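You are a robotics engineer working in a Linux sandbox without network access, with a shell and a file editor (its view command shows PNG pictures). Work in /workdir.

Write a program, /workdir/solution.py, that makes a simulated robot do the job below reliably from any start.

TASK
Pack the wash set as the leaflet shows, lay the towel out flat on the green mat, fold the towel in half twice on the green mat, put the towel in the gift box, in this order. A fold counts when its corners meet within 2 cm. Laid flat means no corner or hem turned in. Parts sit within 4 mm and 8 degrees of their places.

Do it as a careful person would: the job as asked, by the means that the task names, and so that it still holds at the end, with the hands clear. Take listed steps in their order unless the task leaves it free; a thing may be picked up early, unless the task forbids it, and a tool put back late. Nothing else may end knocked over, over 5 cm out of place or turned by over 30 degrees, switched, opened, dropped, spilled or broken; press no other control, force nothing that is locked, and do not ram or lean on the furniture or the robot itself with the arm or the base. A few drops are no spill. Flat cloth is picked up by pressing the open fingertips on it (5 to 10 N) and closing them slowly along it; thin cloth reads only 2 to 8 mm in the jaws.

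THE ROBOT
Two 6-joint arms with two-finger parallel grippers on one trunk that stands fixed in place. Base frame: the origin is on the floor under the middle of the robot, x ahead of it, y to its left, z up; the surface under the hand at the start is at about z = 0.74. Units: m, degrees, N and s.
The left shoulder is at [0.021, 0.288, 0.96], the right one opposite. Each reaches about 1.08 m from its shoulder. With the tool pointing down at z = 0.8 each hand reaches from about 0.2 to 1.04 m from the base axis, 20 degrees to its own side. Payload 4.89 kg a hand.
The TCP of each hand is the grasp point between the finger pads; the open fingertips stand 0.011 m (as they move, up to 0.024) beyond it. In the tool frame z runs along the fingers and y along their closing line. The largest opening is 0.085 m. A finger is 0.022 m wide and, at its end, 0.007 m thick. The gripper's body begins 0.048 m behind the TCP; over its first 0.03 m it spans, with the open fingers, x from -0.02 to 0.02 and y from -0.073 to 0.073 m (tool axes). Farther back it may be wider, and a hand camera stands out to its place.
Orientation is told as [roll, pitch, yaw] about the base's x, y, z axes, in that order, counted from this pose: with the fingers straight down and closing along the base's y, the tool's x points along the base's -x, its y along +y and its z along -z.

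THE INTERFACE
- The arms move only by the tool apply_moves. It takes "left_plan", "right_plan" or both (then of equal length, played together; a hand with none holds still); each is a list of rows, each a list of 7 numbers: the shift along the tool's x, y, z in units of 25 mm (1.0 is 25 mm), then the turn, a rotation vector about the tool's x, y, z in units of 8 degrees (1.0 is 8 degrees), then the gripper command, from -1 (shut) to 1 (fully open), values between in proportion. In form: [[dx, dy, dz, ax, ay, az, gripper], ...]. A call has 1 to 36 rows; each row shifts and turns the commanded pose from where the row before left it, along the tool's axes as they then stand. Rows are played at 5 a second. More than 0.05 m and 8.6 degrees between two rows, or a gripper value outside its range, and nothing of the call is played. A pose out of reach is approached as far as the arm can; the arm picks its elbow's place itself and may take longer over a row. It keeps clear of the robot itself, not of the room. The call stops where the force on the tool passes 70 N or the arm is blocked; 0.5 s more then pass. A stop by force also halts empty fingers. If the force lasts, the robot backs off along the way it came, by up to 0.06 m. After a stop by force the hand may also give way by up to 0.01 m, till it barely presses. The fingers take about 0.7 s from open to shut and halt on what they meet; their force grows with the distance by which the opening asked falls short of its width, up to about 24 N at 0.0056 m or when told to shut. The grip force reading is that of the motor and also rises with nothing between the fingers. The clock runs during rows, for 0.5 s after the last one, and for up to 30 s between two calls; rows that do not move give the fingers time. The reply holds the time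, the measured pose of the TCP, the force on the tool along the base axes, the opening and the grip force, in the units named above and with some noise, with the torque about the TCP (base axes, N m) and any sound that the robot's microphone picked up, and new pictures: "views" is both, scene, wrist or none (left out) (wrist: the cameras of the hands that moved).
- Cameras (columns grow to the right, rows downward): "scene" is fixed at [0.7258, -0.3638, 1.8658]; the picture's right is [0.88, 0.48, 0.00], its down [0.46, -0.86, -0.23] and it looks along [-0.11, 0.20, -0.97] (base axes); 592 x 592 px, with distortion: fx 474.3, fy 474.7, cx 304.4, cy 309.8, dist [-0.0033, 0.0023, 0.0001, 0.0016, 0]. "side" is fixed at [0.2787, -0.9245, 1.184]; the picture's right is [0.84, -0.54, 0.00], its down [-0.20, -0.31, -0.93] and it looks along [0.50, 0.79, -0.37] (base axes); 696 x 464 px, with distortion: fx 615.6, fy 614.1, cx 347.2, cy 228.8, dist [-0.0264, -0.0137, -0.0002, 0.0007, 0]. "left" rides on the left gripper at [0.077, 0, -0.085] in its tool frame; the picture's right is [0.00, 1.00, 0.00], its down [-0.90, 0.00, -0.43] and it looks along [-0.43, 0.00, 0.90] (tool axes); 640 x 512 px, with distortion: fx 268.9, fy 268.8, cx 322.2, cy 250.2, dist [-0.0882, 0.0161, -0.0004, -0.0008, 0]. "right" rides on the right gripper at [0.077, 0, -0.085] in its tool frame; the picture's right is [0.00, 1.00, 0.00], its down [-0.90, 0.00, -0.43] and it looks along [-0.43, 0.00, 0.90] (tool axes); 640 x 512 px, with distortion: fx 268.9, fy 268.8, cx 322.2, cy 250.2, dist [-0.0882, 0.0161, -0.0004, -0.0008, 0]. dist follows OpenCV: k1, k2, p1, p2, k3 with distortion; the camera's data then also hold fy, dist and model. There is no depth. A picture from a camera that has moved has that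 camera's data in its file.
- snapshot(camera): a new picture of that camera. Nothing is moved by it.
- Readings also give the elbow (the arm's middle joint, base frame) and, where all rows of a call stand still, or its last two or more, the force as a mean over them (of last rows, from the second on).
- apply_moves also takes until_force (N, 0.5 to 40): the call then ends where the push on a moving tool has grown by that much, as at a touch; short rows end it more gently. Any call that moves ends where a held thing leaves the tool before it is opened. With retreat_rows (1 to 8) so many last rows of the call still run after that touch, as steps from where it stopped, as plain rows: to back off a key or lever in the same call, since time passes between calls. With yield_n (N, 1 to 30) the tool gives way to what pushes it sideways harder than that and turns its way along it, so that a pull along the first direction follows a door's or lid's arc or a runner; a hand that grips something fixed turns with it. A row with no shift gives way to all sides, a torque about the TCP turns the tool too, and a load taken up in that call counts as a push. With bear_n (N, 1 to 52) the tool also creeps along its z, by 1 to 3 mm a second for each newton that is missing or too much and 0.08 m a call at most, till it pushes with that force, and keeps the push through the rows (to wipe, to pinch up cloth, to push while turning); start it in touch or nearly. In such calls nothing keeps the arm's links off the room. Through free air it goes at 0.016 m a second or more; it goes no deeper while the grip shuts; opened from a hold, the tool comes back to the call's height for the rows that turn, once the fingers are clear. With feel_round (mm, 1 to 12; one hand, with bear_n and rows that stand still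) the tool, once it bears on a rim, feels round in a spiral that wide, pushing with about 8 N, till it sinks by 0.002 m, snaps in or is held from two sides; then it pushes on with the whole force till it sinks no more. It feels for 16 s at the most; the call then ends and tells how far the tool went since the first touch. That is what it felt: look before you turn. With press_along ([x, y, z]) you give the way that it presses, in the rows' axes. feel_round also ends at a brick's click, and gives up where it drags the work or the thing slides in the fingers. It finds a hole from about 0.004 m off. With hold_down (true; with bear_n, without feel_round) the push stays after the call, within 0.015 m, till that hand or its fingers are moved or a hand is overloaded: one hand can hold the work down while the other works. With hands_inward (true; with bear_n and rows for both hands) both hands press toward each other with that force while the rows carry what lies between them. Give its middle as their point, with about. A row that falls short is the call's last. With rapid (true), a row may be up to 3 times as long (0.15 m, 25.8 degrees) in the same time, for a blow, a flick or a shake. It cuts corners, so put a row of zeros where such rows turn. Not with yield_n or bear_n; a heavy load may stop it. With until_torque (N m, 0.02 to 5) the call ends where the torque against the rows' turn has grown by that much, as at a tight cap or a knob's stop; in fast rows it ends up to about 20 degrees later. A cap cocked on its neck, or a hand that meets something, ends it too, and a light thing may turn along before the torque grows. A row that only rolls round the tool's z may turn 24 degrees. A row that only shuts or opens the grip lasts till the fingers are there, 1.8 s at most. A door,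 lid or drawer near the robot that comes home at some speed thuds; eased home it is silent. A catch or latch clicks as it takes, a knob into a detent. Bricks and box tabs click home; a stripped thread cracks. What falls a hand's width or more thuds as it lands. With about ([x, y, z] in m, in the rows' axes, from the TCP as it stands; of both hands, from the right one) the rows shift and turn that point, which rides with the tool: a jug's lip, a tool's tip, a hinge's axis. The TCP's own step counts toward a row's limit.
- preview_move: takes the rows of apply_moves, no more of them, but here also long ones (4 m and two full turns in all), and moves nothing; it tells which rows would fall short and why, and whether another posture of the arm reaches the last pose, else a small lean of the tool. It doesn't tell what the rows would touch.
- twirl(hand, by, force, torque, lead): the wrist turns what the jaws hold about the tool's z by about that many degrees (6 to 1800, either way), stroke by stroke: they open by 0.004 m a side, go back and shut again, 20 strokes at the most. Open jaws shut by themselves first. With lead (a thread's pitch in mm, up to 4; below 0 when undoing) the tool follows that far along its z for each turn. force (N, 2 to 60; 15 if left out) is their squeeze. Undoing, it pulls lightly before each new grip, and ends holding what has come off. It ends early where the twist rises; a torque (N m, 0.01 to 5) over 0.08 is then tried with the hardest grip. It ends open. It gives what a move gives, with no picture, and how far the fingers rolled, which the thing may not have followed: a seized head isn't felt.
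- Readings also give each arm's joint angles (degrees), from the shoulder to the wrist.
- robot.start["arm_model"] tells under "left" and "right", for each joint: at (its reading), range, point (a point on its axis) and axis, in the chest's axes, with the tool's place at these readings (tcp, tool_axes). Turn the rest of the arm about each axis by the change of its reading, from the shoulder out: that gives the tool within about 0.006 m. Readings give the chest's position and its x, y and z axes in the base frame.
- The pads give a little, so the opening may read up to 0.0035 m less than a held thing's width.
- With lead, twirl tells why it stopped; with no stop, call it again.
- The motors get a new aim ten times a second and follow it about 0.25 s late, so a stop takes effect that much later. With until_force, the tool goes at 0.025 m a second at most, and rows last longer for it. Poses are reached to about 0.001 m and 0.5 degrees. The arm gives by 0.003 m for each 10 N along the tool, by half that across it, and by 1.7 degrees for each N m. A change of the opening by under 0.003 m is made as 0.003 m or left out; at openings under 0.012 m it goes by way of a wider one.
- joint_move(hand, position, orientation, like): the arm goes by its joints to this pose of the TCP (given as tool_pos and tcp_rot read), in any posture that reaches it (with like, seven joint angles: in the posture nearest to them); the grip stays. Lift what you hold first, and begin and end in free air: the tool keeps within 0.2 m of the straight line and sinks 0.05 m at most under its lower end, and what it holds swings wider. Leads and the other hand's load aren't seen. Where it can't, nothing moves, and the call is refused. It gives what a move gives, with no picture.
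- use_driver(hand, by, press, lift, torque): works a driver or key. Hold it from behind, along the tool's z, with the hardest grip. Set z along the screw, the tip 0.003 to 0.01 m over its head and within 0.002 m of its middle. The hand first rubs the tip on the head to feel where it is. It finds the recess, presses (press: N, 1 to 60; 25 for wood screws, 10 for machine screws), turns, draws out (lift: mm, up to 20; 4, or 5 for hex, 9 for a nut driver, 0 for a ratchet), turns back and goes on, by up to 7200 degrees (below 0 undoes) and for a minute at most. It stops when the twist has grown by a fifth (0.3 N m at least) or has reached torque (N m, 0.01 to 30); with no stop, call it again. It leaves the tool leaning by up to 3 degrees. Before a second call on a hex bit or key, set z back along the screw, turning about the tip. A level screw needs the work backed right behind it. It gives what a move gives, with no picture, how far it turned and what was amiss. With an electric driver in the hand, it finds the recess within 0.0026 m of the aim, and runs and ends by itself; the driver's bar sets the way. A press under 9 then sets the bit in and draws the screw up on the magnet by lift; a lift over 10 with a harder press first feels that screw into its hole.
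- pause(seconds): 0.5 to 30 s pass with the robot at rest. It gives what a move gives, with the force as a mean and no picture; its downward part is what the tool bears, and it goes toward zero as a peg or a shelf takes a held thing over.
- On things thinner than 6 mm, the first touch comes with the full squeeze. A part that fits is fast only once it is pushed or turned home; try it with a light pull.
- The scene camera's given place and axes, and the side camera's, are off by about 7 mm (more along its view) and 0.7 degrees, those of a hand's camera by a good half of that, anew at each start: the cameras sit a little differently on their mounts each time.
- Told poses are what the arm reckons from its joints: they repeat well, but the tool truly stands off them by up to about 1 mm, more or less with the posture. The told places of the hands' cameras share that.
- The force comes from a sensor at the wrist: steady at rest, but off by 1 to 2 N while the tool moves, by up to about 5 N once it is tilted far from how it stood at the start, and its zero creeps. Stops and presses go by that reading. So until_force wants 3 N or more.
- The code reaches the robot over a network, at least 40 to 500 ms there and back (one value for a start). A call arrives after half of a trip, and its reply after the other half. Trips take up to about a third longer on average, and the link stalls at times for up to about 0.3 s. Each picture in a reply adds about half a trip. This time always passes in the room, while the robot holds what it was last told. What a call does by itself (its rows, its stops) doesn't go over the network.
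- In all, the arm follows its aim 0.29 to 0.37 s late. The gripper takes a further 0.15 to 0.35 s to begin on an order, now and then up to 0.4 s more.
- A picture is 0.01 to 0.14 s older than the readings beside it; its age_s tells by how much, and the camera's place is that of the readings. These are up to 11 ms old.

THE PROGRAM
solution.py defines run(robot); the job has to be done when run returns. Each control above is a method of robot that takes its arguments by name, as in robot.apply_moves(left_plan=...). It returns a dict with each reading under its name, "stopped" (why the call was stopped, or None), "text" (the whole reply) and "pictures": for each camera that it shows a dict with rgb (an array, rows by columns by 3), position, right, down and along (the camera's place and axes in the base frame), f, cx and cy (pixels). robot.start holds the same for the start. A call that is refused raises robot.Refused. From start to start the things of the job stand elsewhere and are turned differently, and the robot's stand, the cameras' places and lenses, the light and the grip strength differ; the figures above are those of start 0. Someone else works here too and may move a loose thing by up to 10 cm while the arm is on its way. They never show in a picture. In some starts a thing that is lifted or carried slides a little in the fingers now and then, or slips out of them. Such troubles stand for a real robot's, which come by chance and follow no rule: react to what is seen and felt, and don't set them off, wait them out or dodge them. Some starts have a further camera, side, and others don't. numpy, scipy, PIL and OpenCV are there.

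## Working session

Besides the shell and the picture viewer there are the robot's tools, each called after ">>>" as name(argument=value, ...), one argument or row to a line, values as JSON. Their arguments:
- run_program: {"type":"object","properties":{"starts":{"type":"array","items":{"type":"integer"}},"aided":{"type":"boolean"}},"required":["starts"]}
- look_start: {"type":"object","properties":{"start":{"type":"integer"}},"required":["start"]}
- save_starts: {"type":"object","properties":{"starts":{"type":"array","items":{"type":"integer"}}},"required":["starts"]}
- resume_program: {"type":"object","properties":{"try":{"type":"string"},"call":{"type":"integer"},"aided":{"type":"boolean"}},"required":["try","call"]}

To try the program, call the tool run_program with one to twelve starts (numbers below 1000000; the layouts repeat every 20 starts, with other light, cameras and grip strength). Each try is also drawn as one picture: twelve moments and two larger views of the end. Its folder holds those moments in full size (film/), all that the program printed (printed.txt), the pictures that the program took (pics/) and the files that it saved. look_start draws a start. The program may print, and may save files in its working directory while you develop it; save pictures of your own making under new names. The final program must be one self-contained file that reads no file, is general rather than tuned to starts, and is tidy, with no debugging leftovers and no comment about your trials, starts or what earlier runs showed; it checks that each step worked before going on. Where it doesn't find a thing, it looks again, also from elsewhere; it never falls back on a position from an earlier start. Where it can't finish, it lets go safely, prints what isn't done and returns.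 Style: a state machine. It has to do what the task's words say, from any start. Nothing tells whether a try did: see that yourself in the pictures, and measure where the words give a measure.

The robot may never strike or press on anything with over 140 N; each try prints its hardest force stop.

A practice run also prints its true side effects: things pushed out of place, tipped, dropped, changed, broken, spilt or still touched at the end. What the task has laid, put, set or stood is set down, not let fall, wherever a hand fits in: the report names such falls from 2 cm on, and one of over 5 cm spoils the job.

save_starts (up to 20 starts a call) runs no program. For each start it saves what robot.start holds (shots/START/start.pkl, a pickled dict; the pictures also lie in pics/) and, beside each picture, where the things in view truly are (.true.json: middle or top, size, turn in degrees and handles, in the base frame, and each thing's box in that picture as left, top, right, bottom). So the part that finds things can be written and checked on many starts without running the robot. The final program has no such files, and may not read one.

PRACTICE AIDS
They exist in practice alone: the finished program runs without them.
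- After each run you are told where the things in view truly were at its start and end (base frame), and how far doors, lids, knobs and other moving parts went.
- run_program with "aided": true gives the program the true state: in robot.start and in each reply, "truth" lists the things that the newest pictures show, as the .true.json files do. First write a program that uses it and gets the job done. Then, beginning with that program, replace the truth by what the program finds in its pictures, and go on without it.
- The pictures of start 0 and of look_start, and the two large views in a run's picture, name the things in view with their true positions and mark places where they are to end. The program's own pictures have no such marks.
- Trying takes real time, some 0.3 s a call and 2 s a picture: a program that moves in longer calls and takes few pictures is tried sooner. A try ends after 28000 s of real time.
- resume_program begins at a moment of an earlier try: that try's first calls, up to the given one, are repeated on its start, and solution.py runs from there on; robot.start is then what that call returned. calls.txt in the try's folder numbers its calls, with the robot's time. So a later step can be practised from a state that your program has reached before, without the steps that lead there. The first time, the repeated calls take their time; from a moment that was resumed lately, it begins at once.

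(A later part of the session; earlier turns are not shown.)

```bash
cd /workdir; cat src/a_core.py src/e_cloth.py
```

```text
"""Pack the wash set, lay the towel flat, fold it twice and put it in the gift box.

Lengths are in metres and angles in degrees, in the robot's base frame. A pose is a pair of a
position and a rotation matrix; a pose on the table is an array (x, y, yaw).
"""
import itertools
import math
from dataclasses import dataclass

import cv2
import numpy as np
from scipy.ndimage import distance_transform_edt, gaussian_filter1d, map_coordinates, maximum_filter1d
from scipy.optimize import least_squares, minimize
from scipy.spatial.transform import Rotation

TABLE = 0.74
UP = np.array([0.0, 0.0, 1.0])
HANDS = ('left', 'right')
SIDE = {'left': 1, 'right': -1}
SHOULDER = {hand: np.array([0.06, 0.42 * SIDE[hand], 0.96]) for hand in HANDS}
OPEN = 0.085


class Failed(Exception):
    """A step of the job cannot be finished."""


# ---------------------------------------------------------------- geometry

def unit(v):
    return np.asarray(v, float) / np.linalg.norm(v)


def wrap(angle, period=360.0):
    return (angle + period / 2) % period - period / 2


def heading(v):
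    return math.degrees(math.atan2(v[1], v[0]))


def direction(angle):
    return np.array([math.cos(math.radians(angle)), math.sin(math.radians(angle))])


def left_of(v):
    return np.array([-v[1], v[0]])


def at_height(xy, z):
    xy = np.asarray(xy, float)[..., :2]
    return np.concatenate([xy, np.broadcast_to(z, xy.shape[:-1])[..., None]], axis=-1)


def turn(axis, angle):
    return Rotation.from_rotvec(np.asarray(axis, float) * angle, degrees=True).as_matrix()


def rotation_vector(R):
    return Rotation.from_matrix(R).as_rotvec(degrees=True)


def compose(outer, inner):
    return outer[0] + outer[1] @ inner[0], outer[1] @ inner[1]


def inverse(pose):
    return -pose[0] @ pose[1], pose[1].T


def to_base(place, points):
    """Base coordinates of points that are given relative to a pose on the table."""
    u = direction(place[2])
    return np.asarray(points) @ np.array([u, left_of(u)]) + place[:2]


def to_local(place, points):
    u = direction(place[2])
    return (np.asarray(points)[..., :2] - place[:2]) @ np.array([u, left_of(u)]).T


def orientation(rpy):
    return Rotation.from_euler('xyz', rpy, degrees=True).as_matrix() @ np.diag([-1.0, 1.0, -1.0])


def tool(yaw=0.0, tilt=0.0):
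    """Fingers down; a positive tilt points them away from the camera's side."""
    return orientation([0.0, -tilt, yaw])


def tip_reach(width):
    """How far the fingertips stand beyond the TCP at this opening."""
    return math.sqrt(0.0575 ** 2 - (width / 2 - 0.0057) ** 2) - 0.033


def tcp_for(tip, R, width):
    return np.asarray(tip, float) - R[:, 2] * tip_reach(width)


def finger_points(width):
    """Points on the outside of both fingers and their linkage, from the tips, in tool axes."""
    w = width / 2
    profile = ((0.0, 0.011, w + 0.007), (0.014, 0.011, w + 0.008), (0.028, 0.011, w + 0.01),
               (0.037, 0.014, w + 0.017), (0.046, 0.02, w + 0.031), (0.06, 0.02, max(w + 0.031, 0.045)),
               (0.085, 0.02, max(w + 0.031, 0.064)))
    return np.array([(x, side * y, -back) for back, half, outer in profile for side in (-1, 1)
                     for x in (-half, 0, half) for y in (outer, (outer + w) / 2, w + 1e-4)])


def finger_hulls(pose, width):
    points = finger_points(width)
    back = -points[:, 2]
    clouds = [points[(points[:, 1] * side > 0) & (back > near) & (back < far)]
              for side in (-1, 1) for near, far in ((-1, 0.03), (0.02, 0.04), (0.03, 0.07), (0.05, 1))]
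    return [pose[0] + (cloud + UP * tip_reach(width)) @ pose[1].T for cloud in clouds + [points[back > 0.07]]]


def within_reach(hand, tcp, R, limit=0.803):
    """Whether upper arm and forearm span the way to this pose without being fully stretched."""
    side = SIDE[hand]
    wrist = np.asarray(tcp) - 0.242 * R[:, 2] - SHOULDER[hand]
    azimuth = heading(wrist) + side * math.degrees(math.asin(min(1.0, 0.134 / np.hypot(*wrist[:2]))))
    across = at_height(left_of(direction(azimuth)), 0.0)
    return np.linalg.norm(wrist - 0.1 * unit(np.cross(R[:, 2], across)) + side * 0.134 * across) < limit


# ---------------------------------------------------------------- cameras

class View:
    """A picture with its camera; `mount` corrects the told place (shift, turn; camera axes)."""

    def __init__(self, picture, mount=np.zeros(6)):
        self.picture = picture
        self.rgb = picture['rgb']
        self.hidden = np.zeros(self.rgb.shape[:2], np.uint8)
        told = np.array([picture['right'], picture['down'], picture['along']], float).T
        self.position = np.array(picture['position']) + told @ mount[:3]
        self.axes = told @ Rotation.from_rotvec(mount[3:]).as_matrix()
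        self.focal = np.array([picture['f'], picture.get('fy', picture['f'])])
        self.centre = np.array([picture['cx'], picture['cy']])
        self.dist = np.array(picture.get('dist', [0.0] * 5), float)

    def remounted(self, mount):
        view = View(self.picture, mount)
        view.hidden = self.hidden
        return view

    def silhouette(self, clouds, grow):
        """Where in the picture the convex hulls of these clouds of points are."""
        mask = np.zeros_like(self.hidden)
        for cloud in clouds:
            pixels = np.clip(self.project(cloud), -2000, 2000)
            cv2.fillConvexPoly(mask, cv2.convexHull(np.round(pixels).astype(np.int32)), 1)
        return cv2.dilate(mask, np.ones((2 * grow + 1,) * 2, np.uint8))

    def hide(self, clouds, grow):
        self.hidden = self.hidden | self.silhouette(clouds, grow)

    def distort(self, xy):
        k1, k2, p1, p2, k3 = self.dist
        x, y = xy[..., 0], xy[..., 1]
        r2 = np.minimum(x * x + y * y, 4.0)
        gain = 1 + r2 * (k1 + r2 * (k2 + r2 * k3))
        return np.stack([x * gain + 2 * p1 * x * y + p2 * (r2 + 2 * x * x),
                         y * gain + 2 * p2 * x * y + p1 * (r2 + 2 * y * y)], axis=-1)

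    def project(self, points):
        local = (points - self.position) @ self.axes
        return self.distort(local[..., :2] / np.maximum(local[..., 2:], 1e-4)) * self.focal + self.centre

    def on_plane(self, pixels, z):
        """Where the rays through these pixels meet the level plane at height z."""
        seen = (np.asarray(pixels, float) - self.centre) / self.focal
        xy = seen
        for _ in range(10):
            xy = xy + seen - self.distort(xy)
        rays = at_height(xy, 1.0) @ self.axes.T
        return self.position[:2] + rays[..., :2] * (z - self.position[2]) / rays[..., 2:]

    def shows(self, pixels):
        """Which of these pixels lie in the picture with nothing known in front of them."""
        inside = ((pixels > 2) & (pixels < np.array(self.rgb.shape[1::-1]) - 3)).all(axis=-1)
        return inside & (self.sample(self.hidden, pixels) == 0)

    def sample(self, image, pixels):
        """The image's values at an array of pixels, zero outside the picture."""
        grid = pixels.astype(np.float32).reshape(-1, pixels.shape[-2], 2)
        values = cv2.remap(image, grid, None, cv2.INTER_LINEAR)
        return values.reshape(pixels.shape[:-1] + image.shape[2:])

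    def plan(self, image, grid, z):
        """The image as seen from straight above, on a grid of (x, y) at height z."""
        return self.sample(image, self.project(at_height(grid, z)))


def grid_round(centre, half, cell):
    xs, ys = (c + np.arange(-round(h / cell), round(h / cell) + 1) * cell for c, h in zip(centre, half))
    return np.stack(np.meshgrid(xs, ys, indexing='ij'), axis=-1)


# ---------------------------------------------------------------- arms

def step(left=None, right=None, speed=0.2, rows=1):
    """One leg of a move. Each hand takes (position, rotation, opening); None keeps a value."""
    return {'left': left, 'right': right, 'speed': speed, 'rows': rows}


def grip_command(width):
    return float(np.clip(2 * width / OPEN - 1, -1, 1))


def steadied(asked, measured):
    """The best guess of the commanded pose; an arm that has arrived stands a little off it."""
    shift, spin = measured[0] - asked[0], rotation_vector(asked[1].T @ measured[1])
    if np.linalg.norm(shift) > 0.0018 or np.linalg.norm(spin) > 0.8:
        return measured
    return asked[0] + 0.3 * shift, asked[1] @ turn(spin, 0.3)


class Arms:
    """Moves the hands through poses in the base frame and keeps the newest readings."""

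    def __init__(self, robot):
        self.robot = robot
        self.reading = robot.start
        self.aim = {hand: self.pose(hand) for hand in HANDS}
        self.opening = {hand: OPEN for hand in HANDS}
        self.mount = {camera: np.zeros(6) for camera in (*HANDS, 'scene')}

    def pose(self, hand):
        return np.array(self.reading[hand + '_tool_pos']), orientation(self.reading[hand + '_tcp_rot'])

    def gap(self, hand):
        return self.reading[hand + '_finger_gap']

    def arrived(self, targets, slack=0.006):
        """Whether the hands stand at these targets; a call ends unannounced at a row that is out of reach."""
        return all(np.linalg.norm(self.pose(hand)[0] - target[0]) < slack for hand, target in targets.items())

    def look(self, camera):
        view = View(self.robot.snapshot(camera=camera)['pictures'][camera], self.mount[camera])
        if camera in HANDS:
            view.hide(finger_hulls(self.pose(camera), self.gap(camera)), 3)
        return view

    def play(self, plans, **options):
        """Plays rows; True if they ran to their end."""
        for first in range(0, len(next(iter(plans.values()))), 36):
            rows = {hand + '_plan': np.array(plan[first:first + 36]).tolist() for hand, plan in plans.items()}
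            self.reading = self.robot.apply_moves(**rows, **options)
            if self.reading['stopped']:
                break
        self.aim.update({hand: self.pose(hand) for hand in plans})
        return not self.reading['stopped']

    def move(self, *steps, **options):
        hands = [hand for hand in HANDS if any(leg[hand] for leg in steps)]
        now = {hand: (*self.aim[hand], self.opening[hand]) for hand in hands}
        plans = {hand: [] for hand in hands}
        for leg in steps:
            goal = {hand: [old if new is None else new for old, new in zip(now[hand], leg[hand] or now[hand])]
                    for hand in hands}
            shift = {hand: np.asarray(goal[hand][0], float) - now[hand][0] for hand in hands}
            spin = {hand: rotation_vector(now[hand][1].T @ goal[hand][1]) for hand in hands}
            count = math.ceil(max([leg['rows']] + [np.linalg.norm(v) * 5 / leg['speed'] for v in shift.values()]
                                  + [np.linalg.norm(v) / 8.4 for v in spin.values()]))
            for hand in hands:
                widths = np.linspace(now[hand][2], goal[hand][2], count + 1)[1:]
                for i, width in enumerate(widths):
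                    R = now[hand][1] @ turn(spin[hand], i / count)
                    plans[hand].append([*(R.T @ shift[hand] / count / 0.025), *(spin[hand] / count / 8),
                                        grip_command(width)])
            now = goal
        finished = self.play(plans, **options)
        for hand in hands:
            p, R, self.opening[hand] = now[hand]
            self.aim[hand] = steadied((np.asarray(p, float), R), self.pose(hand))
        return finished

    def go(self, hand, *targets, speed=0.2, **options):
        return self.move(*[step(**{hand: target}, speed=speed) for target in targets], **options)

    def shift(self, hand, *shifts, **options):
        return self.go(hand, *[(p, None, None) for p in self.aim[hand][0] + np.cumsum(shifts, axis=0)], **options)

    def rise(self, hand, z, speed=0.15):
        if self.aim[hand][0][2] < z:
            self.go(hand, (at_height(self.aim[hand][0], z), None, None), speed=speed)

    def grip(self, hand, width):
        return self.move(step(**{hand: (None, None, width)}), step(**{hand: (None, None, width)}, rows=2))


# ---------------------------------------------------------------- seeing the towel

TOWEL = 0.30
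LAYER = 0.006
TABLE_EDGE = -0.22        # the table's near edge, counted from the mat's middle


class Outline:
    """The towel's outline from above: points 2 mm apart, anticlockwise."""

    def __init__(self, points):
        points = gaussian_filter1d(points, 1.5, axis=0, mode='wrap')
        area = cv2.contourArea(points.astype(np.float32), True)
        ring = np.vstack([points, points[:1]])[::1 if area > 0 else -1]
        run = np.concatenate([[0], np.cumsum(np.linalg.norm(np.diff(ring, axis=0), axis=1))])
        self.points = np.stack([np.interp(np.arange(0, run[-1], 0.002), run, column) for column in ring.T], axis=1)
        self.area = abs(area)
        moments = cv2.moments(self.points.astype(np.float32) * 1000)
        self.middle = np.array([moments['m10'], moments['m01']]) / moments['m00'] / 1000

    def vertices(self, span=7):
        """Index and turning angle of each outward corner."""
        before = self.points - np.roll(self.points, span, axis=0)
        after = np.roll(before, -span, axis=0)
        angle = wrap(np.degrees(np.arctan2(*after.T[::-1]) - np.arctan2(*before.T[::-1])))
        peaks = (angle > 25) & (angle >= maximum_filter1d(angle, 2 * span + 1, mode='wrap'))
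        return [(i, angle[i]) for i in np.flatnonzero(peaks)]

    def inward(self, i, span=15):
        """The direction that halves the corner at this index."""
        legs = self.points[[i - span, (i + span) % len(self.points)]] - self.points[i]
        return unit(unit(legs[0]) + unit(legs[1]))

    def near_hem(self):
        """Right and left end of the best straight stretch that faces the robot, or None."""
        best = (0.06, None)
        for (i, _), (k, _) in itertools.permutations(self.vertices(), 2):
            stretch = np.roll(self.points, -i, axis=0)[:(k - i) % len(self.points) + 1]
            left, right = stretch[0], stretch[-1]
            length, skew = np.linalg.norm(left - right), abs(wrap(heading(left - right) - 90))
            bow = abs((stretch - right) @ left_of(unit(left - right))).max()
            score = length - 4 * max(bow - 0.007, 0) - skew / 400
            if 0.17 < length < 1.05 * TOWEL and skew < 55 and score > best[0]:
                best = (score, (right, left))
        return best[1]

    def edge(self, point, inward):
        """Where a finger that comes along `inward` toward this point meets the cloth."""
        offsets = self.points - point
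        lane = (abs(offsets @ left_of(inward)) < 0.01) & (np.linalg.norm(offsets, axis=1) < 0.06)
        return point + inward * (offsets[lane] @ inward).min(initial=0.06)

    def corners(self):
        """Near right, far right, far left and near left corner, taking the shape for a rectangle."""
        yaw = wrap(cv2.minAreaRect(self.points.astype(np.float32) * 1000)[2], 90)
        return np.array([self.points[(self.points @ direction(yaw + angle)).argmax()] for angle in (-135, -45, 45, 135)])

    def sides(self):
        """Lengths of the right, far, left and near side."""
        corners = self.corners()
        return np.linalg.norm(np.roll(corners, -1, axis=0) - corners, axis=1)

    def folds(self):
        """0, 1 or 2 for the shape of a flat, a halved or a quartered towel; None for any other."""
        sides = self.sides() / TOWEL
        if self.area < 0.9 * (sides[0] + sides[2]) * (sides[1] + sides[3]) / 4 * TOWEL ** 2:
            return None
        whole, half = sides > 0.943, (sides > 0.4) & (sides < 0.57)
        if whole.all() and self.area > 0.94 * TOWEL ** 2:
            return 0
        if half[::2].all() and whole[1::2].all():
            return 1
        return 2 if half.all() else None

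    def crease(self, ahead):
        """Pose of the middle of the far or else the left side, facing outward, and the length behind it."""
        first, second, third, fourth = np.roll(self.corners(), 0 if ahead else -1, axis=0)
        way = (second + third - first - fourth) / 2
        return np.array([*(second + third) / 2, heading(unit(way) - left_of(unit(third - second)))]), np.linalg.norm(way)

    def depth(self, point):
        """How far inside the outline a point lies."""
        return cv2.pointPolygonTest(self.points.astype(np.float32), tuple(point), True)

    def agrees(self, view, point, z):
        """Whether this view shows the cloth round a point where the outline has it."""
        grid = grid_round(point, (0.036, 0.036), 0.002)
        depth = np.apply_along_axis(self.depth, -1, grid)
        telling = (abs(depth) > 0.008) & view.shows(view.project(at_height(grid, z)))
        return (telling & ((depth > 0) != cloth_mask(view, grid, z))).sum() <= 0.1 * telling.sum()


def cloth_mask(view, grid, z):
    """Which points of a level grid are yellower than the table."""
    rgb = view.plan(cv2.GaussianBlur(view.rgb.astype(np.float32), (0, 0), 0.6), grid, z)
    red, blue = np.moveaxis(chroma(rgb), -1, 0)
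    warm = (red > -0.02) & (rgb[..., 0] > 40) & (view.plan(view.hidden, grid, z) == 0)
    yellow = -red - blue
    wood = np.percentile(yellow[warm], 20) if warm.any() else 0.0
    return warm & (yellow > min(wood + 0.25, 0.55))


def find_towel(view, mat, z, box):
    """The outline of the largest yellow patch on the table, taken to lie at height z, or None."""
    view.hide(body_of(ITEMS['soap'], seat(box, 'soap')), 2)
    grid = to_base(mat, grid_round((0.055, 0.03), (0.27, 0.54), 0.001))
    mask = cloth_mask(view, grid, z).astype(np.uint8)
    disc = cv2.getStructuringElement(cv2.MORPH_ELLIPSE, (5, 5))
    mask = cv2.morphologyEx(cv2.morphologyEx(mask, cv2.MORPH_OPEN, disc), cv2.MORPH_CLOSE, disc)
    contours, _ = cv2.findContours(mask, cv2.RETR_EXTERNAL, cv2.CHAIN_APPROX_NONE)
    largest = max(contours, key=cv2.contourArea, default=None)
    if largest is None or cv2.contourArea(largest) < 8000:
        return None
    return Outline(grid[largest[:, 0, 1], largest[:, 0, 0]])
```

```bash
cd /workdir; cat src/g_towel.py
```

```text
# ---------------------------------------------------------------- the job: the towel

PINCH = 0.045             # opening at which a hem is pinched, and so the length that it rolls up
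CLEAR = 0.002             # room between the fingertips and cloth that they pass over
LEAD = 0.043              # how far a pinched hem reaches beyond the fingertips once it is stroked out
ARC = ((0.06, 0.3), (0.25, 0.8), (0.5, 1.0), (0.72, 0.7), (0.88, 0.25), (1.0, 0.0))   # shares of way and height
OVERHANG = 0.023          # how far the folded towel's open edge is slid over the table's edge


def poised(hand, xy, z, R, width=0.0, axis=None):
    """A target with the fingertips over xy, their lowest corner at height z.

    The hand leans away from the shoulder, if need be about a given axis, as far as its reach demands.
    """
    across = at_height(-left_of(unit(xy - SHOULDER[hand][:2])), 0.0)
    axis = across if axis is None else axis * np.copysign(1, axis @ across)
    for lean in range(0, 51, 2):
        Q = turn(axis, lean) @ R
        drop = 0.011 * abs(Q[2, 0]) + (width / 2 + 0.007) * abs(Q[2, 1])
        p = tcp_for(at_height(xy, z + drop), Q, width)
        if within_reach(hand, p, Q, 0.797):
            break
    return p, Q, width


def scooping(place, x, z, tilt, width):
    """A target that leans along the x of a pose on the table, with the lower fingertip at (x, 0, z)."""
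    R = turn(UP, place[2]) @ turn((0, -1, 0), tilt) @ tool(-90)
    gap = max(width, 0.012)
    return tcp_for(at_height(to_base(place, (x, 0)), z) + R[:, 1] * gap / 2, R, gap), R, width


def jaws_along(inward, yaw):
    """The yaw, near the given one, at which the jaws close along this direction."""
    return yaw + wrap(heading(inward) - 90 - yaw, 180)


@dataclass
class Hold:
    """A place on the cloth's edge and the way in which a hand takes it."""
    point: np.ndarray
    inward: np.ndarray
    yaw: float


class Job(Packer):
    """Spreads, folds and packs the towel once the wash set is in the box."""

    def __init__(self, robot):
        super().__init__(robot)
        self.mat = self.towel = None
        self.crease = self.length = self.overhang = None
        self.lay_aim = np.array([-0.012, -0.002])
        self.flat = self.turned = self.boxed = self.doubted = False
        self.folded = self.spreads = 0

    def after_packing(self):
        self.arms.rise('right', 0.95)
        return self.find_mat

    def find_mat(self):
        """Looks at the mat from several sides, to learn both its place and the left camera's."""
        arms = self.arms
        count = self.attempt('find the mat', 4)
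        spot = to_base(self.box, (-0.1 - 0.05 * (count % 2), 0.4 + 0.06 * count))
        arms.move(step(left=poised('left', spot, 1.04, tool(), OPEN), right=PARKED['right']))
        views = [arms.look('left')]
        rough, score = search_mark(views[0], MAT, spot + (0.05, 0), (0.36, 0.4))
        if score < 0.4:
            return self.find_mat
        for x, y, z, yaw in ((-0.1, -0.06, 0.93, 50), (-0.04, 0.06, 0.95, -60), (-0.03, 0.22, 1.02, 0)):
            arms.go('left', poised('left', to_base(rough, (x, y)), z, tool(yaw), OPEN))
            views.append(arms.look('left'))
        self.mat, mount, share = fit_mark(views, MAT, rough, (0.014, 0.008, 0.005, 0.003), calibrate=True)
        if share < 0.5:
            return self.find_mat
        arms.mount['left'] = mount
        return self.judge_towel

    def look_at_towel(self, ahead):
        """Takes the towel's outline from above; looks from elsewhere if it isn't in the picture's middle."""
        arms = self.arms
        waiting = (at_height(to_base(self.mat, (-0.24, -0.36)), 1.0), tool(45), OPEN)
        aside = 0.05 - 0.04 * self.folded if self.towel else 0.26
        for other in (0.25, 0.0, 0.4, -0.1, 0.1, 0.0):
            lookout = poised('left', to_base(self.mat, (ahead, aside)), 1.04, tool(), OPEN)
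            arms.move(step(left=lookout, right=waiting, speed=0.24))
            self.towel = find_towel(arms.look('left'), self.mat, self.cloth_top(), self.box)
            if self.towel:
                other = max(to_local(self.mat, self.towel.middle)[1], -0.1)
                if abs(other - aside) < 0.16:
                    return
            aside = other
        raise Failed('could not find the towel')

    def cloth_top(self):
        return MAT_TOP + LAYER * (2 ** self.folded - 0.5)

    def ground(self, xy):
        return MAT_TOP if within(to_local(self.mat, xy), (0, 0), MAT_HALF) else TABLE

    def near_box(self, points, margin):
        return within(to_local(self.box, points), (0, 0), BOX_HALF + margin)

    def judge_towel(self):
        """Checks what the last step has made of the towel and chooses the next by its shape."""
        self.look_at_towel(-0.01 - 0.025 * self.folded)
        folds, local = self.towel.folds(), to_local(self.mat, self.towel.points)
        if self.near_box(self.towel.points, -0.02).any():
            return self.unfold
        if (local[:, 0] < TABLE_EDGE + 0.009).sum() > 25:
            return self.draw_back
        if folds == 0 and (abs(local) < MAT_HALF).all():
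            self.flat, self.folded, self.spreads = True, 0, 0
            return self.fold_first
        if folds and folds <= self.folded:
            self.folded = folds
            if folds == 2:
                self.crease, self.length = self.towel.crease(self.turned)
                return self.slide_out
            return self.draw_near if local[:, 0].max() > 0.06 else self.fold_second
        if self.folded and folds != 0:
            return self.unfold
        self.flat, self.folded = False, 0
        if folds == 0:
            self.lay_aim = np.clip(self.lay_aim - 0.3 * to_local(self.mat, self.towel.middle), -0.02, 0.02)
        hem = self.towel.near_hem()
        handy = hem and to_local(self.mat, hem[0])[1] < 0.0 and self.handy(self.near_holds(*hem))
        return self.spread if handy and (self.spreads < 2 or folds == 0) else self.drag

    def over(self, hand, hold, z):
        """The target with one finger over the cloth and the other, lower, just beside its edge."""
        inward = at_height(hold.inward, 0.0)
        rise = 0.003 * 2 ** self.folded + self.ground(hold.point + hold.inward * PINCH) - self.ground(hold.point)
        R = turn(np.cross(inward, UP), math.degrees(rise / PINCH)) @ tool(hold.yaw)
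        return poised(hand, hold.point + hold.inward * (PINCH / 2 - 0.002), z, R, PINCH, inward)

    def handy(self, holds):
        """Whether the hands reach these holds and have room there beside the box."""
        targets = {hand: self.over(hand, hold, MAT_TOP + 0.07) for hand, hold in holds.items()}
        return all(within_reach(hand, p, R) and R[2, 2] < -0.85 and not self.near_box(holds[hand].point, 0.038)
                   for hand, (p, R, _) in targets.items())

    def pinch(self, holds):
        """Presses one finger on the cloth and lets the other sweep its edge up against it."""
        arms = self.arms
        above, near = ({hand: self.over(hand, hold, MAT_TOP + z) for hand, hold in holds.items()}
                       for z in (0.07, 0.002 + 0.0035 * 2 ** self.folded))
        arms.move(step(**above, speed=0.24))
        self.doubted = not self.doubted and not all(self.towel.agrees(arms.look(hand), hold.point, self.cloth_top())
                                                    for hand, hold in holds.items())
        if self.doubted or not arms.arrived(above):
            return False
        arms.move(step(**near, speed=0.1))
        return self.gather(holds)

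    def gather(self, hands, press=7):
        """Shuts the jaws slowly while they press on the cloth; lifts them off if they got none."""
        arms = self.arms
        for _ in range(4):
            count = round(max(arms.gap(hand) for hand in hands) / 0.005) + 1
            plans = {}
            for hand in hands:
                widths = np.linspace(arms.gap(hand), min(arms.gap(hand), 0.013 * 2 ** (self.folded / 2)), count)
                plans[hand] = ([[0, 0, 0, 0, 0, 0, grip_command(widths[0])]] * 4
                               + [[0.004 * (-1) ** i, 0, 0, 0, 0, 0, grip_command(w)] for i, w in enumerate(widths[1:])]
                               + [[0, 0, 0, 0, 0, 0, -1]] * 3)
                arms.opening[hand] = 0.0
            if arms.play(plans, bear_n=press):
                break
        if self.has_cloth(hands):
            return True
        self.let_go(hands)
        return False

    def has_cloth(self, hands):
        return all(0.002 < self.arms.gap(hand) < 0.026 for hand in hands)

    def tips(self, hand):
        p, R = self.arms.pose(hand)
        return (p + R[:, 2] * tip_reach(self.arms.gap(hand)))[:2]

    def convey(self, *legs):
        """Moves with cloth in the jaws; False as soon as a hand has lost it."""
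        hands = [hand for hand in HANDS if legs[0][hand]]
        self.arms.move(*legs)
        return not self.arms.reading['stopped'] and self.has_cloth(hands)

    def let_go(self, hands):
        arms = self.arms
        opened = {hand: (arms.aim[hand][0] + 0.001 * UP, None, PINCH) for hand in hands}
        arms.move(step(**opened), step(**opened, rows=3),
                  step(**{hand: (arms.aim[hand][0] + 0.07 * UP, None, None) for hand in hands}, speed=0.1))

    def stroke_out(self, ends, outward, layers):
        """Opens the jaws on a hem that is rolled back over the cloth, and strokes it out flat."""
        z, width = MAT_TOP + layers * LAYER + CLEAR, 0.024 * layers ** 0.3

        def leg(way, lift, **pace):
            return step(**{hand: poised(hand, xy + way * outward, z + lift, tool(yaw), width)
                           for hand, (xy, yaw) in ends.items()}, **pace)
        way = 0.048 + width / 2
        self.arms.move(leg(0, 0), leg(0, 0, rows=3), leg(way / 2, 0, speed=0.05), leg(way, 0, speed=0.05),
                       leg(way - 0.01, 0.06, speed=0.12))

    def drag(self):
        """Pulls the heap open over the mat by its rightmost corner; lifts it first if that way is too short."""
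        count = self.attempt('pull the towel open', 12)
        towel = self.towel
        corners = sorted(towel.vertices(), key=lambda corner: towel.points[corner[0], 1] - min(corner[1], 90) / 900)
        holds = [Hold(towel.points[i] + 0.002 * towel.inward(i), towel.inward(i), jaws_along(towel.inward(i), 0))
                 for i, angle in corners if angle > 55 or count < 2]
        holds = [hold for hold in holds if self.handy({'left': hold})]
        if not holds or count % 4 == 3:
            return self.unfold
        hold = holds[count // 4 % len(holds)]
        if self.pinch({'left': hold}):
            start = self.tips('left')
            path = [(start - 0.02 * hold.inward, 0.765, hold.yaw)]
            route = [(0.07, 0.0, 0.765, 0), (-0.035, -0.115, 0.76, -35), (-0.05, -0.13, 0.75, -35)]
            self.spreads = 0
            if to_local(self.mat, start)[1] < 0.0 or count > 1:
                path = [(start, 0.9, hold.yaw)]
                route = [(0.04, 0.15, 1.13, 0), (0.07, 0.28, 1.13, 0), (0.07, 0.17, 0.92, 0)] + route
            path += [(to_base(self.mat, (x, y)), z, yaw) for x, y, z, yaw in route]
            self.arms.go('left', *[poised('left', xy, z, tool(yaw)) for xy, z, yaw in path], speed=0.15)
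            self.let_go(['left'])
        return self.judge_towel

    def near_holds(self, right, left):
        """Holds for both hands at the ends of a hem that faces the robot."""
        along = unit(left - right)
        inward = -left_of(along)
        return {hand: Hold(self.towel.edge(end - SIDE[hand] * 0.015 * along, inward), inward,
                           jaws_along(inward, -90 * SIDE[hand])) for hand, end in (('right', right), ('left', left))}

    def spread(self):
        """Lets the towel hang by a hem and draws it flat over the table's edge."""
        count = self.attempt('lay the towel flat', 14)
        holds = self.near_holds(*self.towel.near_hem())
        pinched = self.pinch(holds)
        self.spreads += not self.doubted
        if not pinched:
            return self.judge_towel
        start = {hand: self.tips(hand) for hand in HANDS}
        span = np.linalg.norm(start['left'] - start['right'])
        right = self.lay_aim[1] - (span / 2 if count else TOWEL / 2 - 0.017)
        last = self.lay_aim[0] + TOWEL / 2 - LEAD

        def ends(x):
            return {hand: (to_base(self.mat, (x, right + span * (hand == 'left'))), self.mat[2] - 90 * SIDE[hand])
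                    for hand in HANDS}

        def leg(x, z, **pace):
            return step(**{hand: poised(hand, xy, z, tool(yaw)) for hand, (xy, yaw) in ends(x).items()}, **pace)
        lift = step(**{hand: poised(hand, start[hand], 0.8, tool(holds[hand].yaw)) for hand in HANDS}, speed=0.12)
        landing = (leg(last - 0.03, 0.757, speed=0.12), leg(last, MAT_TOP + LAYER + CLEAR, speed=0.08))
        if not self.convey(lift, leg(-0.16, 0.98), leg(TABLE_EDGE - 0.07, 1.0), leg(TABLE_EDGE - 0.06, 0.88, speed=0.15),
                           leg(TABLE_EDGE + 0.02, 0.81, speed=0.15), leg(-0.05, 0.775, speed=0.15), *landing):
            self.arms.move(*landing)
        self.stroke_out(ends(last), direction(self.mat[2]), 1)
        return self.judge_towel

    def fold_over(self, holds, goals, outward, height):
        """Carries the pinched edge in an arc to the opposite edge and strokes it out there.

        If a hand loses the cloth on the way, the edge is laid back where it was.
        """
        layers = 2 ** (self.folded + 1)
        start = {hand: self.tips(hand) for hand in holds}
        yaws = {hand: jaws_along(outward, hold.yaw) for hand, hold in holds.items()}

        def leg(share, rise):
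            return step(**{hand: poised(hand, start[hand] + share * (goals[hand] - start[hand]),
                                        MAT_TOP + layers * LAYER + CLEAR + rise * height,
                                        tool(hold.yaw + share * (yaws[hand] - hold.yaw)))
                           for hand, hold in holds.items()}, speed=0.12)
        carried = self.convey(*[leg(*station) for station in ARC[:4]])
        if carried and layers == 2:
            # The thicker the pinch, the more hem is rolled up in it.
            goals = {hand: xy - outward * np.clip(4 * (self.arms.gap(hand) - 0.0048), -0.008, 0.008)
                     for hand, xy in goals.items()}
        if carried and self.convey(*[leg(*station) for station in ARC[4:]]):
            self.stroke_out({hand: (goals[hand], yaws[hand]) for hand in holds}, outward, layers)
            self.folded += 1
        else:
            self.arms.move(leg(0.25, 0.6), leg(0, 0))
            self.stroke_out({hand: (start[hand], hold.yaw) for hand, hold in holds.items()}, -outward, layers // 2)

    def fold_first(self):
        """Folds the near hem onto the far one with both hands."""
        self.attempt('fold the towel', 6)
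        near_right, far_right, far_left, near_left = self.towel.corners()
        holds = self.near_holds(near_right, near_left)
        if self.pinch(holds):
            along = unit(far_left - far_right)
            outward = -left_of(along)
            half = np.linalg.norm(self.tips('left') - self.tips('right')) / 2
            goals = {hand: (far_left + far_right) / 2 + (SIDE[hand] * half - 0.004) * along
                     - (LEAD + 0.005 * (hand == 'left')) * outward for hand in HANDS}
            self.fold_over(holds, goals, outward, 0.08)
        return self.judge_towel

    def draw_near(self):
        """Slides the halved towel toward the robot with both hands, so that they can work on it upright."""
        self.attempt('slide the towel nearer', 5)
        arms = self.arms
        near_right, _, _, near_left = self.towel.corners()
        along = unit(near_left - near_right)
        spots = {hand: (near_right + near_left) / 2 + 0.1 * SIDE[hand] * along - 0.035 * left_of(along) for hand in HANDS}
        arms.move(*[step(**{hand: poised(hand, spots[hand], z, tool()) for hand in HANDS}, speed=speed)
                    for z, speed in ((0.82, 0.24), (MAT_TOP + 2 * LAYER + CLEAR, 0.1))])
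        rest, plans = [0, 0, 0, 0, 0, 0, -1], {}
        for hand in HANDS:
            way = at_height(to_base(self.mat, (-0.115, 0.1 * SIDE[hand])) - spots[hand], 0.0) @ arms.aim[hand][1]
            plans[hand] = [rest] * 5 + [[*(way / 12 / 0.025), 0, 0, 0, -1]] * 12 + [rest]
        arms.play(plans, bear_n=3.5)
        arms.move(step(**{hand: (arms.aim[hand][0] + 0.07 * UP, None, None) for hand in HANDS}, speed=0.12))
        return self.judge_towel

    def fold_second(self):
        """Folds the left end onto the right one with the left hand."""
        self.attempt('fold the towel again', 5)
        near_right, far_right, far_left, near_left = self.towel.corners()
        outward = unit(far_right + near_right - far_left - near_left)
        point = self.towel.edge(far_left + 0.05 * unit(near_left - far_left), outward)
        holds = {'left': Hold(point, outward, jaws_along(outward, 0))}
        self.turned = False
        if self.pinch(holds):
            opposite = self.towel.edge(far_right + 0.047 * unit(near_right - far_right), -outward)
            self.fold_over(holds, {'left': opposite - 0.0455 * outward}, outward, 0.06)
        return self.judge_towel

    def slide(self, goal, spin=0.0):
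        """Presses the open left hand on the towel's middle and slides that to the goal, turning it on the way."""
        arms, middle, width = self.arms, self.towel.middle, 0.075
        yaw = self.mat[2] - spin
        arms.go('left', poised('left', middle, 0.82, tool(yaw), width), speed=0.24)
        arms.go('left', poised('left', middle, MAT_TOP + 4 * LAYER + CLEAR, tool(yaw), width), speed=0.08)
        rest = (None, None, None)
        arms.move(step(left=rest, rows=5),
                  step(left=(at_height(goal, arms.aim['left'][0][2]), tool(self.mat[2]), None), speed=0.05,
                       rows=round(abs(spin) / 6.5) + 1), step(left=rest), bear_n=5)
        arms.shift('left', 0.06 * UP, speed=0.1)

    def draw_back(self):
        """Slides a towel that hangs over the table's edge back onto the mat."""
        self.attempt('get the towel back on the mat', 5)
        self.slide(self.towel.middle + 0.09 * direction(self.mat[2]))
        return self.judge_towel

    def slide_out(self):
        """Turns the folded towel's open edge to the robot and slides it a little over the table's edge."""
        self.attempt('slide the towel to the edge of the table', 8)
        goal = np.array([*to_base(self.mat, (TABLE_EDGE - OVERHANG + self.length, -0.07)), self.mat[2]])
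        self.slide(to_base(goal, to_local(self.crease, self.towel.middle)), 1.04 * wrap(goal[2] - self.crease[2]))
        self.turned = True
        return self.check_overhang

    def check_overhang(self):
        self.look_at_towel(-0.11)
        width = self.towel.sides()[1]
        self.crease, on_table = self.towel.crease(self.turned)
        if not (0.4 < width / TOWEL < 0.57 and self.towel.area > 0.88 * width * on_table):
            return self.judge_towel
        self.overhang = TABLE_EDGE - to_local(self.mat, to_base(self.crease, (-self.length, 0)))[0]
        if abs(self.overhang - OVERHANG) > 0.009 or abs(wrap(self.crease[2] - self.mat[2])) > 10:
            return self.slide_out
        return self.take_packet

    def take_packet(self):
        """Takes the overhanging edge by its faces, with one finger from below, and lifts the towel."""
        arms = self.arms
        count = self.attempt('take the folded towel', 5)
        edge = np.array([*to_base(self.crease, (self.overhang - self.length - 0.006, 0)), self.crease[2]])
        slant = 47 - count
        below = scooping(edge, -0.034, 0.711, slant, OPEN)
        arms.move(step(left=PARKED['left'], right=scooping(edge, -0.034, 0.85, 45, OPEN), speed=0.24))
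        arms.go('right', below, speed=0.15)
        if arms.arrived({'right': below}):
            arms.go('right', scooping(edge, 0, 0.711, slant, OPEN), speed=0.025, until_force=6)
            arms.move(step(right=scooping(edge, 0, MAT_TOP + CLEAR, 40, OPEN), speed=0.03),
                      *[step(right=scooping(edge, 0, MAT_TOP + CLEAR, 40, width), rows=4)
                        for width in (0.06, 0.035, 0.012, 0.0)])
            lift = [step(right=scooping(edge, x, z, tilt, 0.0), speed=0.1)
                    for x, z, tilt in ((0.015, 0.785, 40), (0.05, 0.83, 45), (0.095, 0.875, 45), (0.105, 0.935, 45))]
            if self.has_cloth(['right']) and self.convey(*lift):
                return self.lay_packet
            arms.grip('right', OPEN)
        arms.shift('right', -0.03 * arms.aim['right'][1][:, 2], 0.14 * UP, speed=0.1)
        return self.check_overhang

    def lay_packet(self):
        """Checks where the box is and lays the packet on its floor, creased edge first."""
        arms = self.arms
        count, before = self.attempt('reach the gift box with the towel', 10), self.box
        bed = np.array([*to_base(self.box, (self.overhang + 0.006 - self.length / 2, 0.063)), self.box[2]])

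        def leg(x, z, width=0.0, **pace):
            return step(right=scooping(bed, x, z, 45, width), **pace)
        if not self.convey(leg(0.03, 0.935 + 0.03 * (count % 2), speed=0.12), leg(0.03, 0.935 + 0.03 * (count % 2))):
            return self.judge_towel
        hanging = arms.pose('right')[0] + list(itertools.product((-0.03, 0.04), (-0.08, 0.08), (0.01, -0.15)))
        seen = self.track_box(arms.look('right'), [hanging])
        if np.linalg.norm(self.box[:2] - before[:2]) > 0.008 or not seen and count < 2:
            return self.lay_packet
        self.convey(*[leg(x, z, speed=0.08)
                      for x, z in ((0.1, 0.93), (0.1, 0.873), (0.068, 0.828), (0.031, 0.792), (0, 0.777))])
        arms.move(leg(0, 0.777, 0.05, rows=5), leg(0, 0.777, 0.05, rows=3), leg(-0.035, 0.812, 0.05, speed=0.04),
                  leg(-0.045, 0.87, 0.05, speed=0.12))
        return self.check_packet

    def check_packet(self):
        arms = self.arms
        for x in (-0.01, -0.06, 0.03):
            arms.go('right', poised('right', to_base(self.box, (x, 0.07)), 0.98, tool(), OPEN))
            towel = find_towel(arms.look('right'), self.mat, self.cloth_top(), self.box)
            if towel and towel.folds() == 2 and within(to_local(self.box, towel.points), (0, 0), BOX_HALF).all():
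                self.boxed = True
                return self.withdraw
        return self.judge_towel

    def unfold(self):
        """Starts afresh with a towel that is badly folded or placed: lifts it by its top layer onto the mat."""
        arms = self.arms
        count = self.attempt('get the towel open again', 7)
        self.flat, self.folded, self.spreads = False, 0, 0
        spots = grid_round(self.towel.middle, (0.1, 0.1), 0.01).reshape(-1, 2)
        free = ~self.near_box(spots, 0.04) | within(to_local(self.box, spots), (0, 0.08), (0.05, 0.05))
        spot = max(spots[free], key=self.towel.depth, default=self.towel.middle)
        hand = 'right' if to_local(self.mat, spot)[1] < -0.1 else 'left'
        R, width = tool(self.box[2] + 90 * SIDE[hand]), 0.036 + 0.005 * (count % 3)
        arms.move(step(**{other: PARKED[other] for other in HANDS if other != hand}),
                  step(**{hand: poised(hand, spot, 0.92, R, width)}),
                  step(**{hand: poised(hand, spot, 0.82, R, width)}, speed=0.1))
        arms.go(hand, poised(hand, spot, MAT_TOP, R, width), speed=0.025, until_force=3)
        if self.gather([hand], 4):
            path = [(spot, 1.1)] + [(to_base(self.mat, (x, y)), z) for x, y, z in
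                                    ((-0.06, -0.02, 1.1), (-0.06, -0.02, 0.95), (-0.09, 0.12, 0.775))]
            arms.go(hand, *[poised(hand, xy, z, R) for xy, z in path], speed=0.15)
            self.let_go([hand])
        arms.rise(hand, 0.95)
        return self.judge_towel

    def withdraw(self):
        for hand in HANDS:
            self.arms.rise(hand, 0.95)
        self.arms.move(step(**PARKED))

    def give_up(self, reason):
        """Sets down whatever a hand holds, clears the hands away and tells what is left to do."""
        arms = self.arms
        left = [f'pack the {name}' for name in ITEMS if name not in self.packed]
        left += [what for what, done in (('lay the towel flat', self.flat), ('fold the towel twice', self.folded == 2),
                                         ('put the towel in the gift box', self.boxed)) if not done]
        print(f'Stopped: {reason}. Not done: {", ".join(left) or "clear the hands away"}.')
        try:
            for hand in HANDS:
                if 0.002 < arms.gap(hand) and arms.opening[hand] < arms.gap(hand) - 0.002:
                    arms.go(hand, (at_height(arms.aim[hand][0], TABLE + 0.035), None, None), speed=0.025, until_force=4)
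                    arms.grip(hand, min(arms.gap(hand) + 0.02, OPEN))
            self.withdraw()
        except arms.robot.Refused as refusal:
            print(f'The hands could not be cleared away: {refusal}')


def run(robot):
    job = Job(robot)
    state = job.find_box
    try:
        while state:
            state = state()
    except (Failed, robot.Refused) as reason:
        job.give_up(reason)
    else:
        print('The wash set and the folded towel are in the gift box.')
```

View /workdir/v/a.png

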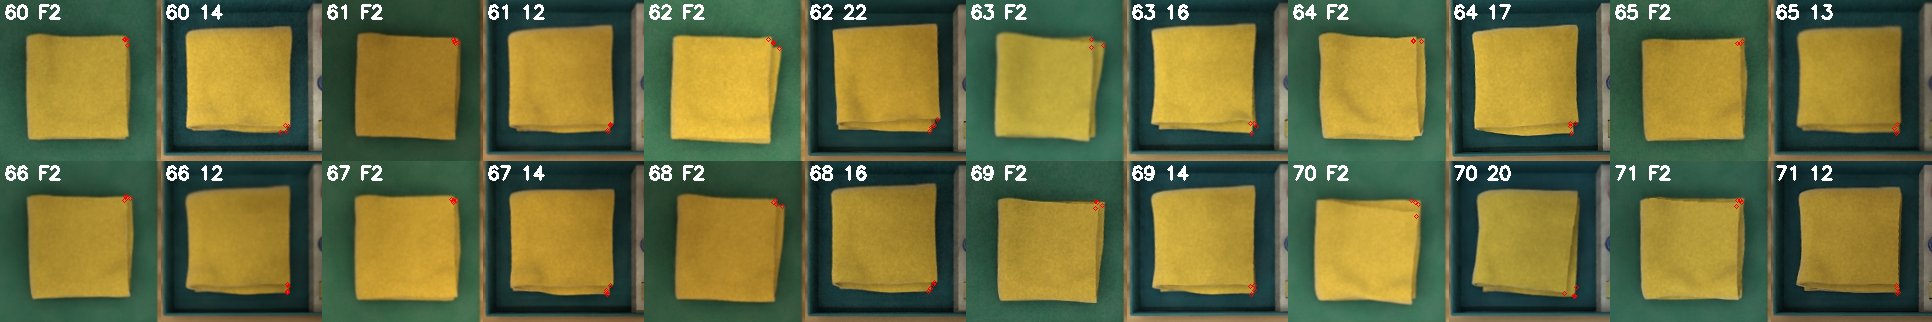

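```bash
cd /workdir/dev; python3 cy.py 024 seq 62; cp ../v/a.png ../v/b.png; python3 cy.py 024 seq 64; cat dbg.py full.py tow.py cyc.py v6.py lib.py
```

```text
import time as _time, pickle as _pickle
_LOG=open('log.txt','w'); _T0=_time.time(); _print=print
def log(*a):
    _LOG.write(' '.join(str(np.round(x,4).tolist()) if isinstance(x,(np.ndarray,float)) else str(x) for x in a)+'\n'); _LOG.flush()
def print(*a):
    log('PRINT',*a); _print(*a)
_play=Arms.play
def _play2(s,plans,**o):
    import sys
    f=sys._getframe(1)
    while f.f_code.co_name in ('move','go','grip','shift','rise'): f=f.f_back
    r=_play(s,plans,**o); L=s.reading
    log(f"  [{f.f_code.co_name}] t={L['t']:.1f}/{_time.time()-_T0:.0f}",*[f"{h[0]} p={L[h+'_tool_pos']} r={L[h+'_tcp_rot']} F={L[h+'_force']} gap={L[h+'_finger_gap']} gf={L[h+'_grip_force']}" for h in plans],(L['stopped'] or '')[:170])
    _TXT.write(L['text']+'\n=====\n'); _TXT.flush()
    return r
_TXT=open('texts.txt','w')
Arms.play=_play2
_look=Arms.look; _N=[0]; TRUTH={}; _META=[]
class _Spy:
    def __init__(s,r): s.r=r; s.start=r.start
    def __getattr__(s,k): return getattr(s.r,k)
    def snapshot(s,camera):
        rep=s.r.snapshot(camera=camera); T=rep.get('truth',[]); T=T['things'] if isinstance(T,dict) else T
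        for t in T: TRUTH[t['name']+('_top' if 'top' in t else '')]=t
        if 'towel' in [t['name'] for t in T] and TAG[0].startswith('T'): log('   towel',TRUTH['towel']['own_corners'],TRUTH['towel']['lies_open'])
        return rep
def _look2(s,camera):
    v=_look(s,camera); _N[0]+=1
    _META.append(dict(tag=TAG[0],camera=camera,mount=s.mount.get(camera,np.zeros(6)),truth=dict(TRUTH),reading={k:v for k,v in s.reading.items() if k not in('pictures','text','truth','arm_model')}))
    _pickle.dump(_META,open('meta.pkl','wb'))
    log('  look',_N[0],camera,TAG[0])
    return v
Arms.look=_look2
def _fmt(r):
    if isinstance(r,tuple): return '('+','.join(_fmt(x) for x in r)+')'
    if isinstance(r,np.ndarray):
        if r.shape==(3,3): return 'R'+str(np.round(rotation_vector(r),1).tolist())
        return str(np.round(r,4).tolist()) if r.size<13 else f'arr{r.shape}'
    if isinstance(r,(float,np.floating)): return f'{r:.3f}'
    return str(r)[:150]
def spy(owner,name):
    f=owner[name] if isinstance(owner,dict) else getattr(owner,name)
    def g(*a,**k):
        r=f(*a,**k); log('   ',name,_fmt(r)); return r
    if isinstance(owner,dict): owner[name]=g
    else: setattr(owner,name,g)
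TAG=['']
TN={'mug':'tooth mug','shampoo':'shampoo bottle','shower gel':'shower gel bottle','toothpaste':'toothpaste tube','toothbrush':'travel toothbrush','soap':'guest soap','floss':'floss pack'}
for _n in ('fit_mark','search_mark','plan_grasp'): spy(globals(),_n)
spy(Finder,'standing'); spy(Outline,'agrees'); spy(Outline,'folds'); spy(Packer,'track_box')
_rf=Finder.refine
def _rf2(s,pose,reach):
    r=_rf(s,pose,reach)
    if TAG[0].split()[0] in('approach','check_seat'): log('    refine',s.item.bands[0][2],(r[0][0]-pose[0])*1000,r[1])
    return r
Finder.refine=_rf2
_fi=fit_item
def fit_item(*a,**k):
    r=_fi(*a,**k)
    if TAG[0].startswith('carry'): log('    held',np.round(r[0][0]*1000,1),np.round(rotation_vector(r[0][1]),1),r[1])
    return r
_ft=find_towel
def find_towel(*a):
    o=_ft(*a)
    if o: log('    outline',round(o.area/0.09,3),o.sides(),o.corners())
    return o
_pn=Job.pinch
def _pn2(s,holds,*a):
    r=_pn(s,holds,*a); log('    PINCH',r,[s.arms.gap(h) for h in holds]); return r
Job.pinch=_pn2
def run(robot):
    j=Job(_Spy(robot)); state=j.find_box; seq=[]; last=''
    if 'variant' in globals(): P.update(variant()); log('PARAM',P)
    try:
        if 'begin' in globals(): state=begin(j,robot)
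        while state:
            n=state.__name__
            if n!='judge_towel': last=n
            TAG[0]='T'+last if len(j.packed)==7 or j.mat is not None else n+' '+str(j.name)
            log('STATE',n,j.name); seq.append(n); state=state()
    except (Failed,robot.Refused) as e: j.give_up(e)
    from collections import Counter
    usual=dict(find_box=1,calibrate=1,survey=1,choose_item=8,approach=7,take=7,carry=7,insert=7,release=7,check_seat=7)
    print(' '.join(f'{k}*{v}' for k,v in Counter(seq).items() if v!=usual.get(k,1) and k!='judge_towel'))
def begin(j,robot):
    state=j.find_box
    while state.__name__!='survey': TAG[0]=state.__name__; state=state()
    j.packed=list(ITEMS)
    return j.after_packing
_cp=Job.check_packet; _CY=[0]
def check_packet(s):
    r=_cp(s)
    if s.boxed and _CY[0]<CYCLES-1:
        _CY[0]+=1; s.boxed=False; s.tries={}; P.update(variant()); log('PARAM',P); return s.judge_towel
    return r
Job.check_packet=check_packet
_rng=np.random.default_rng(int(_time.time()*1e6)%2**31)
c=lambda *a:a[_rng.integers(len(a))]
CYCLES=2
def variant(): return dict(lead2=-.009,grip2=c(.045,.065),run=c(.095,.11),fw=c(.026,.036),ff=c(2,4.5))
_so=Job.stroke_out
def _so2(s,ends,outward,layers):
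    if layers>1:
        t=TAG[0]; TAG[0]=t+':pre'
        for h in ends: s.arms.look(h)
        TAG[0]=t
    _so(s,ends,outward,layers)
Job.stroke_out=_so2
_fe=Job.fetch
def fetch(s):
    r=_fe(s); P['fw']+=.008; return r
Job.fetch=fetch
import sys,os,glob,pickle,json,time
sys.path.insert(0,'/workdir/dev')
for _f in sorted(glob.glob('/workdir/src/[a-g]_*.py')): exec(compile(open(_f).read(),_f,'exec'))
from cam import start,loadpic,pics,grid,label,save,ortho
from tr import truth
TN={'mug':'tooth mug','shampoo':'shampoo bottle','shower gel':'shower gel bottle','toothpaste':'toothpaste tube','toothbrush':'travel toothbrush','soap':'guest soap','floss':'floss pack'}
def tbox(s):
    m=truth(s%20)['green mat_top']['top']; return np.array([m[0]+.055,m[1]-.385,0.])
def tplaces(s):
    T=truth(s%20); return {n:np.array([*T[k]['centre'][:2],T[k]['yaw']]) for n,k in TN.items() if k in T}
def load(run):
    """pictures of a run made with dbg.py: list of (meta, picture)"""
    M=pickle.load(open(f'/workdir/runs/{run}/meta.pkl','rb'))
    P=[p for p in pics(run) if not os.path.basename(p).startswith('000_')]
    return [(m,p) for m,p in zip(M,P)]
def ttp(m,n): t=m['truth'][TN[n]]; return np.array([*t['centre'][:2],t['yaw']])
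def mview(m,p,mount=None):
    v=View(loadpic(p),m['mount'] if mount is None else mount); r=m['reading']; h=m['camera']
    if h in HANDS:
        v.tool=(np.array(r[h+'_tool_pos']),orientation(r[h+'_tcp_rot'])); v.gap=r[h+'_finger_gap']; v.hide(finger_hulls(v.tool,v.gap),3)
    return v
def overlay(v,item,pose,size=270,zoom=2,col=(255,0,0)):
    P,N=outline_of(item,pose,v); uv=v.project(pose[0]+P@pose[1].T); c=v.project(pose[0]+pose[1][:,2]*item.height*.6)
    o=c-size/2/zoom; M=np.array([[zoom,0,-o[0]*zoom],[0,zoom,-o[1]*zoom]],float)
    im=cv2.warpAffine(v.rgb,M,(size,size),flags=cv2.INTER_CUBIC)
    for q in ((uv-o)*zoom)[::2]:
        x,y=np.round(q).astype(int)
        if 0<=x<size and 0<=y<size: im[y,x]=col
    return im
def recal(r):
    f=f'/tmp/cal_{r}.pkl'
    if not os.path.exists(f):
        L=load(r); V=[View(loadpic(p)) for m,p in L if m['tag']=='run:cal' and m['camera']=='right']
        pickle.dump(fit_mark(V,insert_mark(POCKETS),tbox(int(r.split('start')[1])),(.009,.006,.004,.002,.002),True),open(f,'wb'))
    return pickle.load(open(f,'rb'))
def runs_of(k): return sorted(os.path.basename(d) for d in glob.glob(f'/workdir/runs/{k}_*'))
def white_of(r):
    L=load(r); box,mount,_=recal(r); v=View(loadpic([p for m,p in L if m['tag']=='run:cal'][3]),mount)
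    return chroma(np.median(v.plan(v.rgb,grid_round(box[:2]+[.03,-.11],(.008,.04),.002),INSERT_TOP).reshape(-1,3),0))
```

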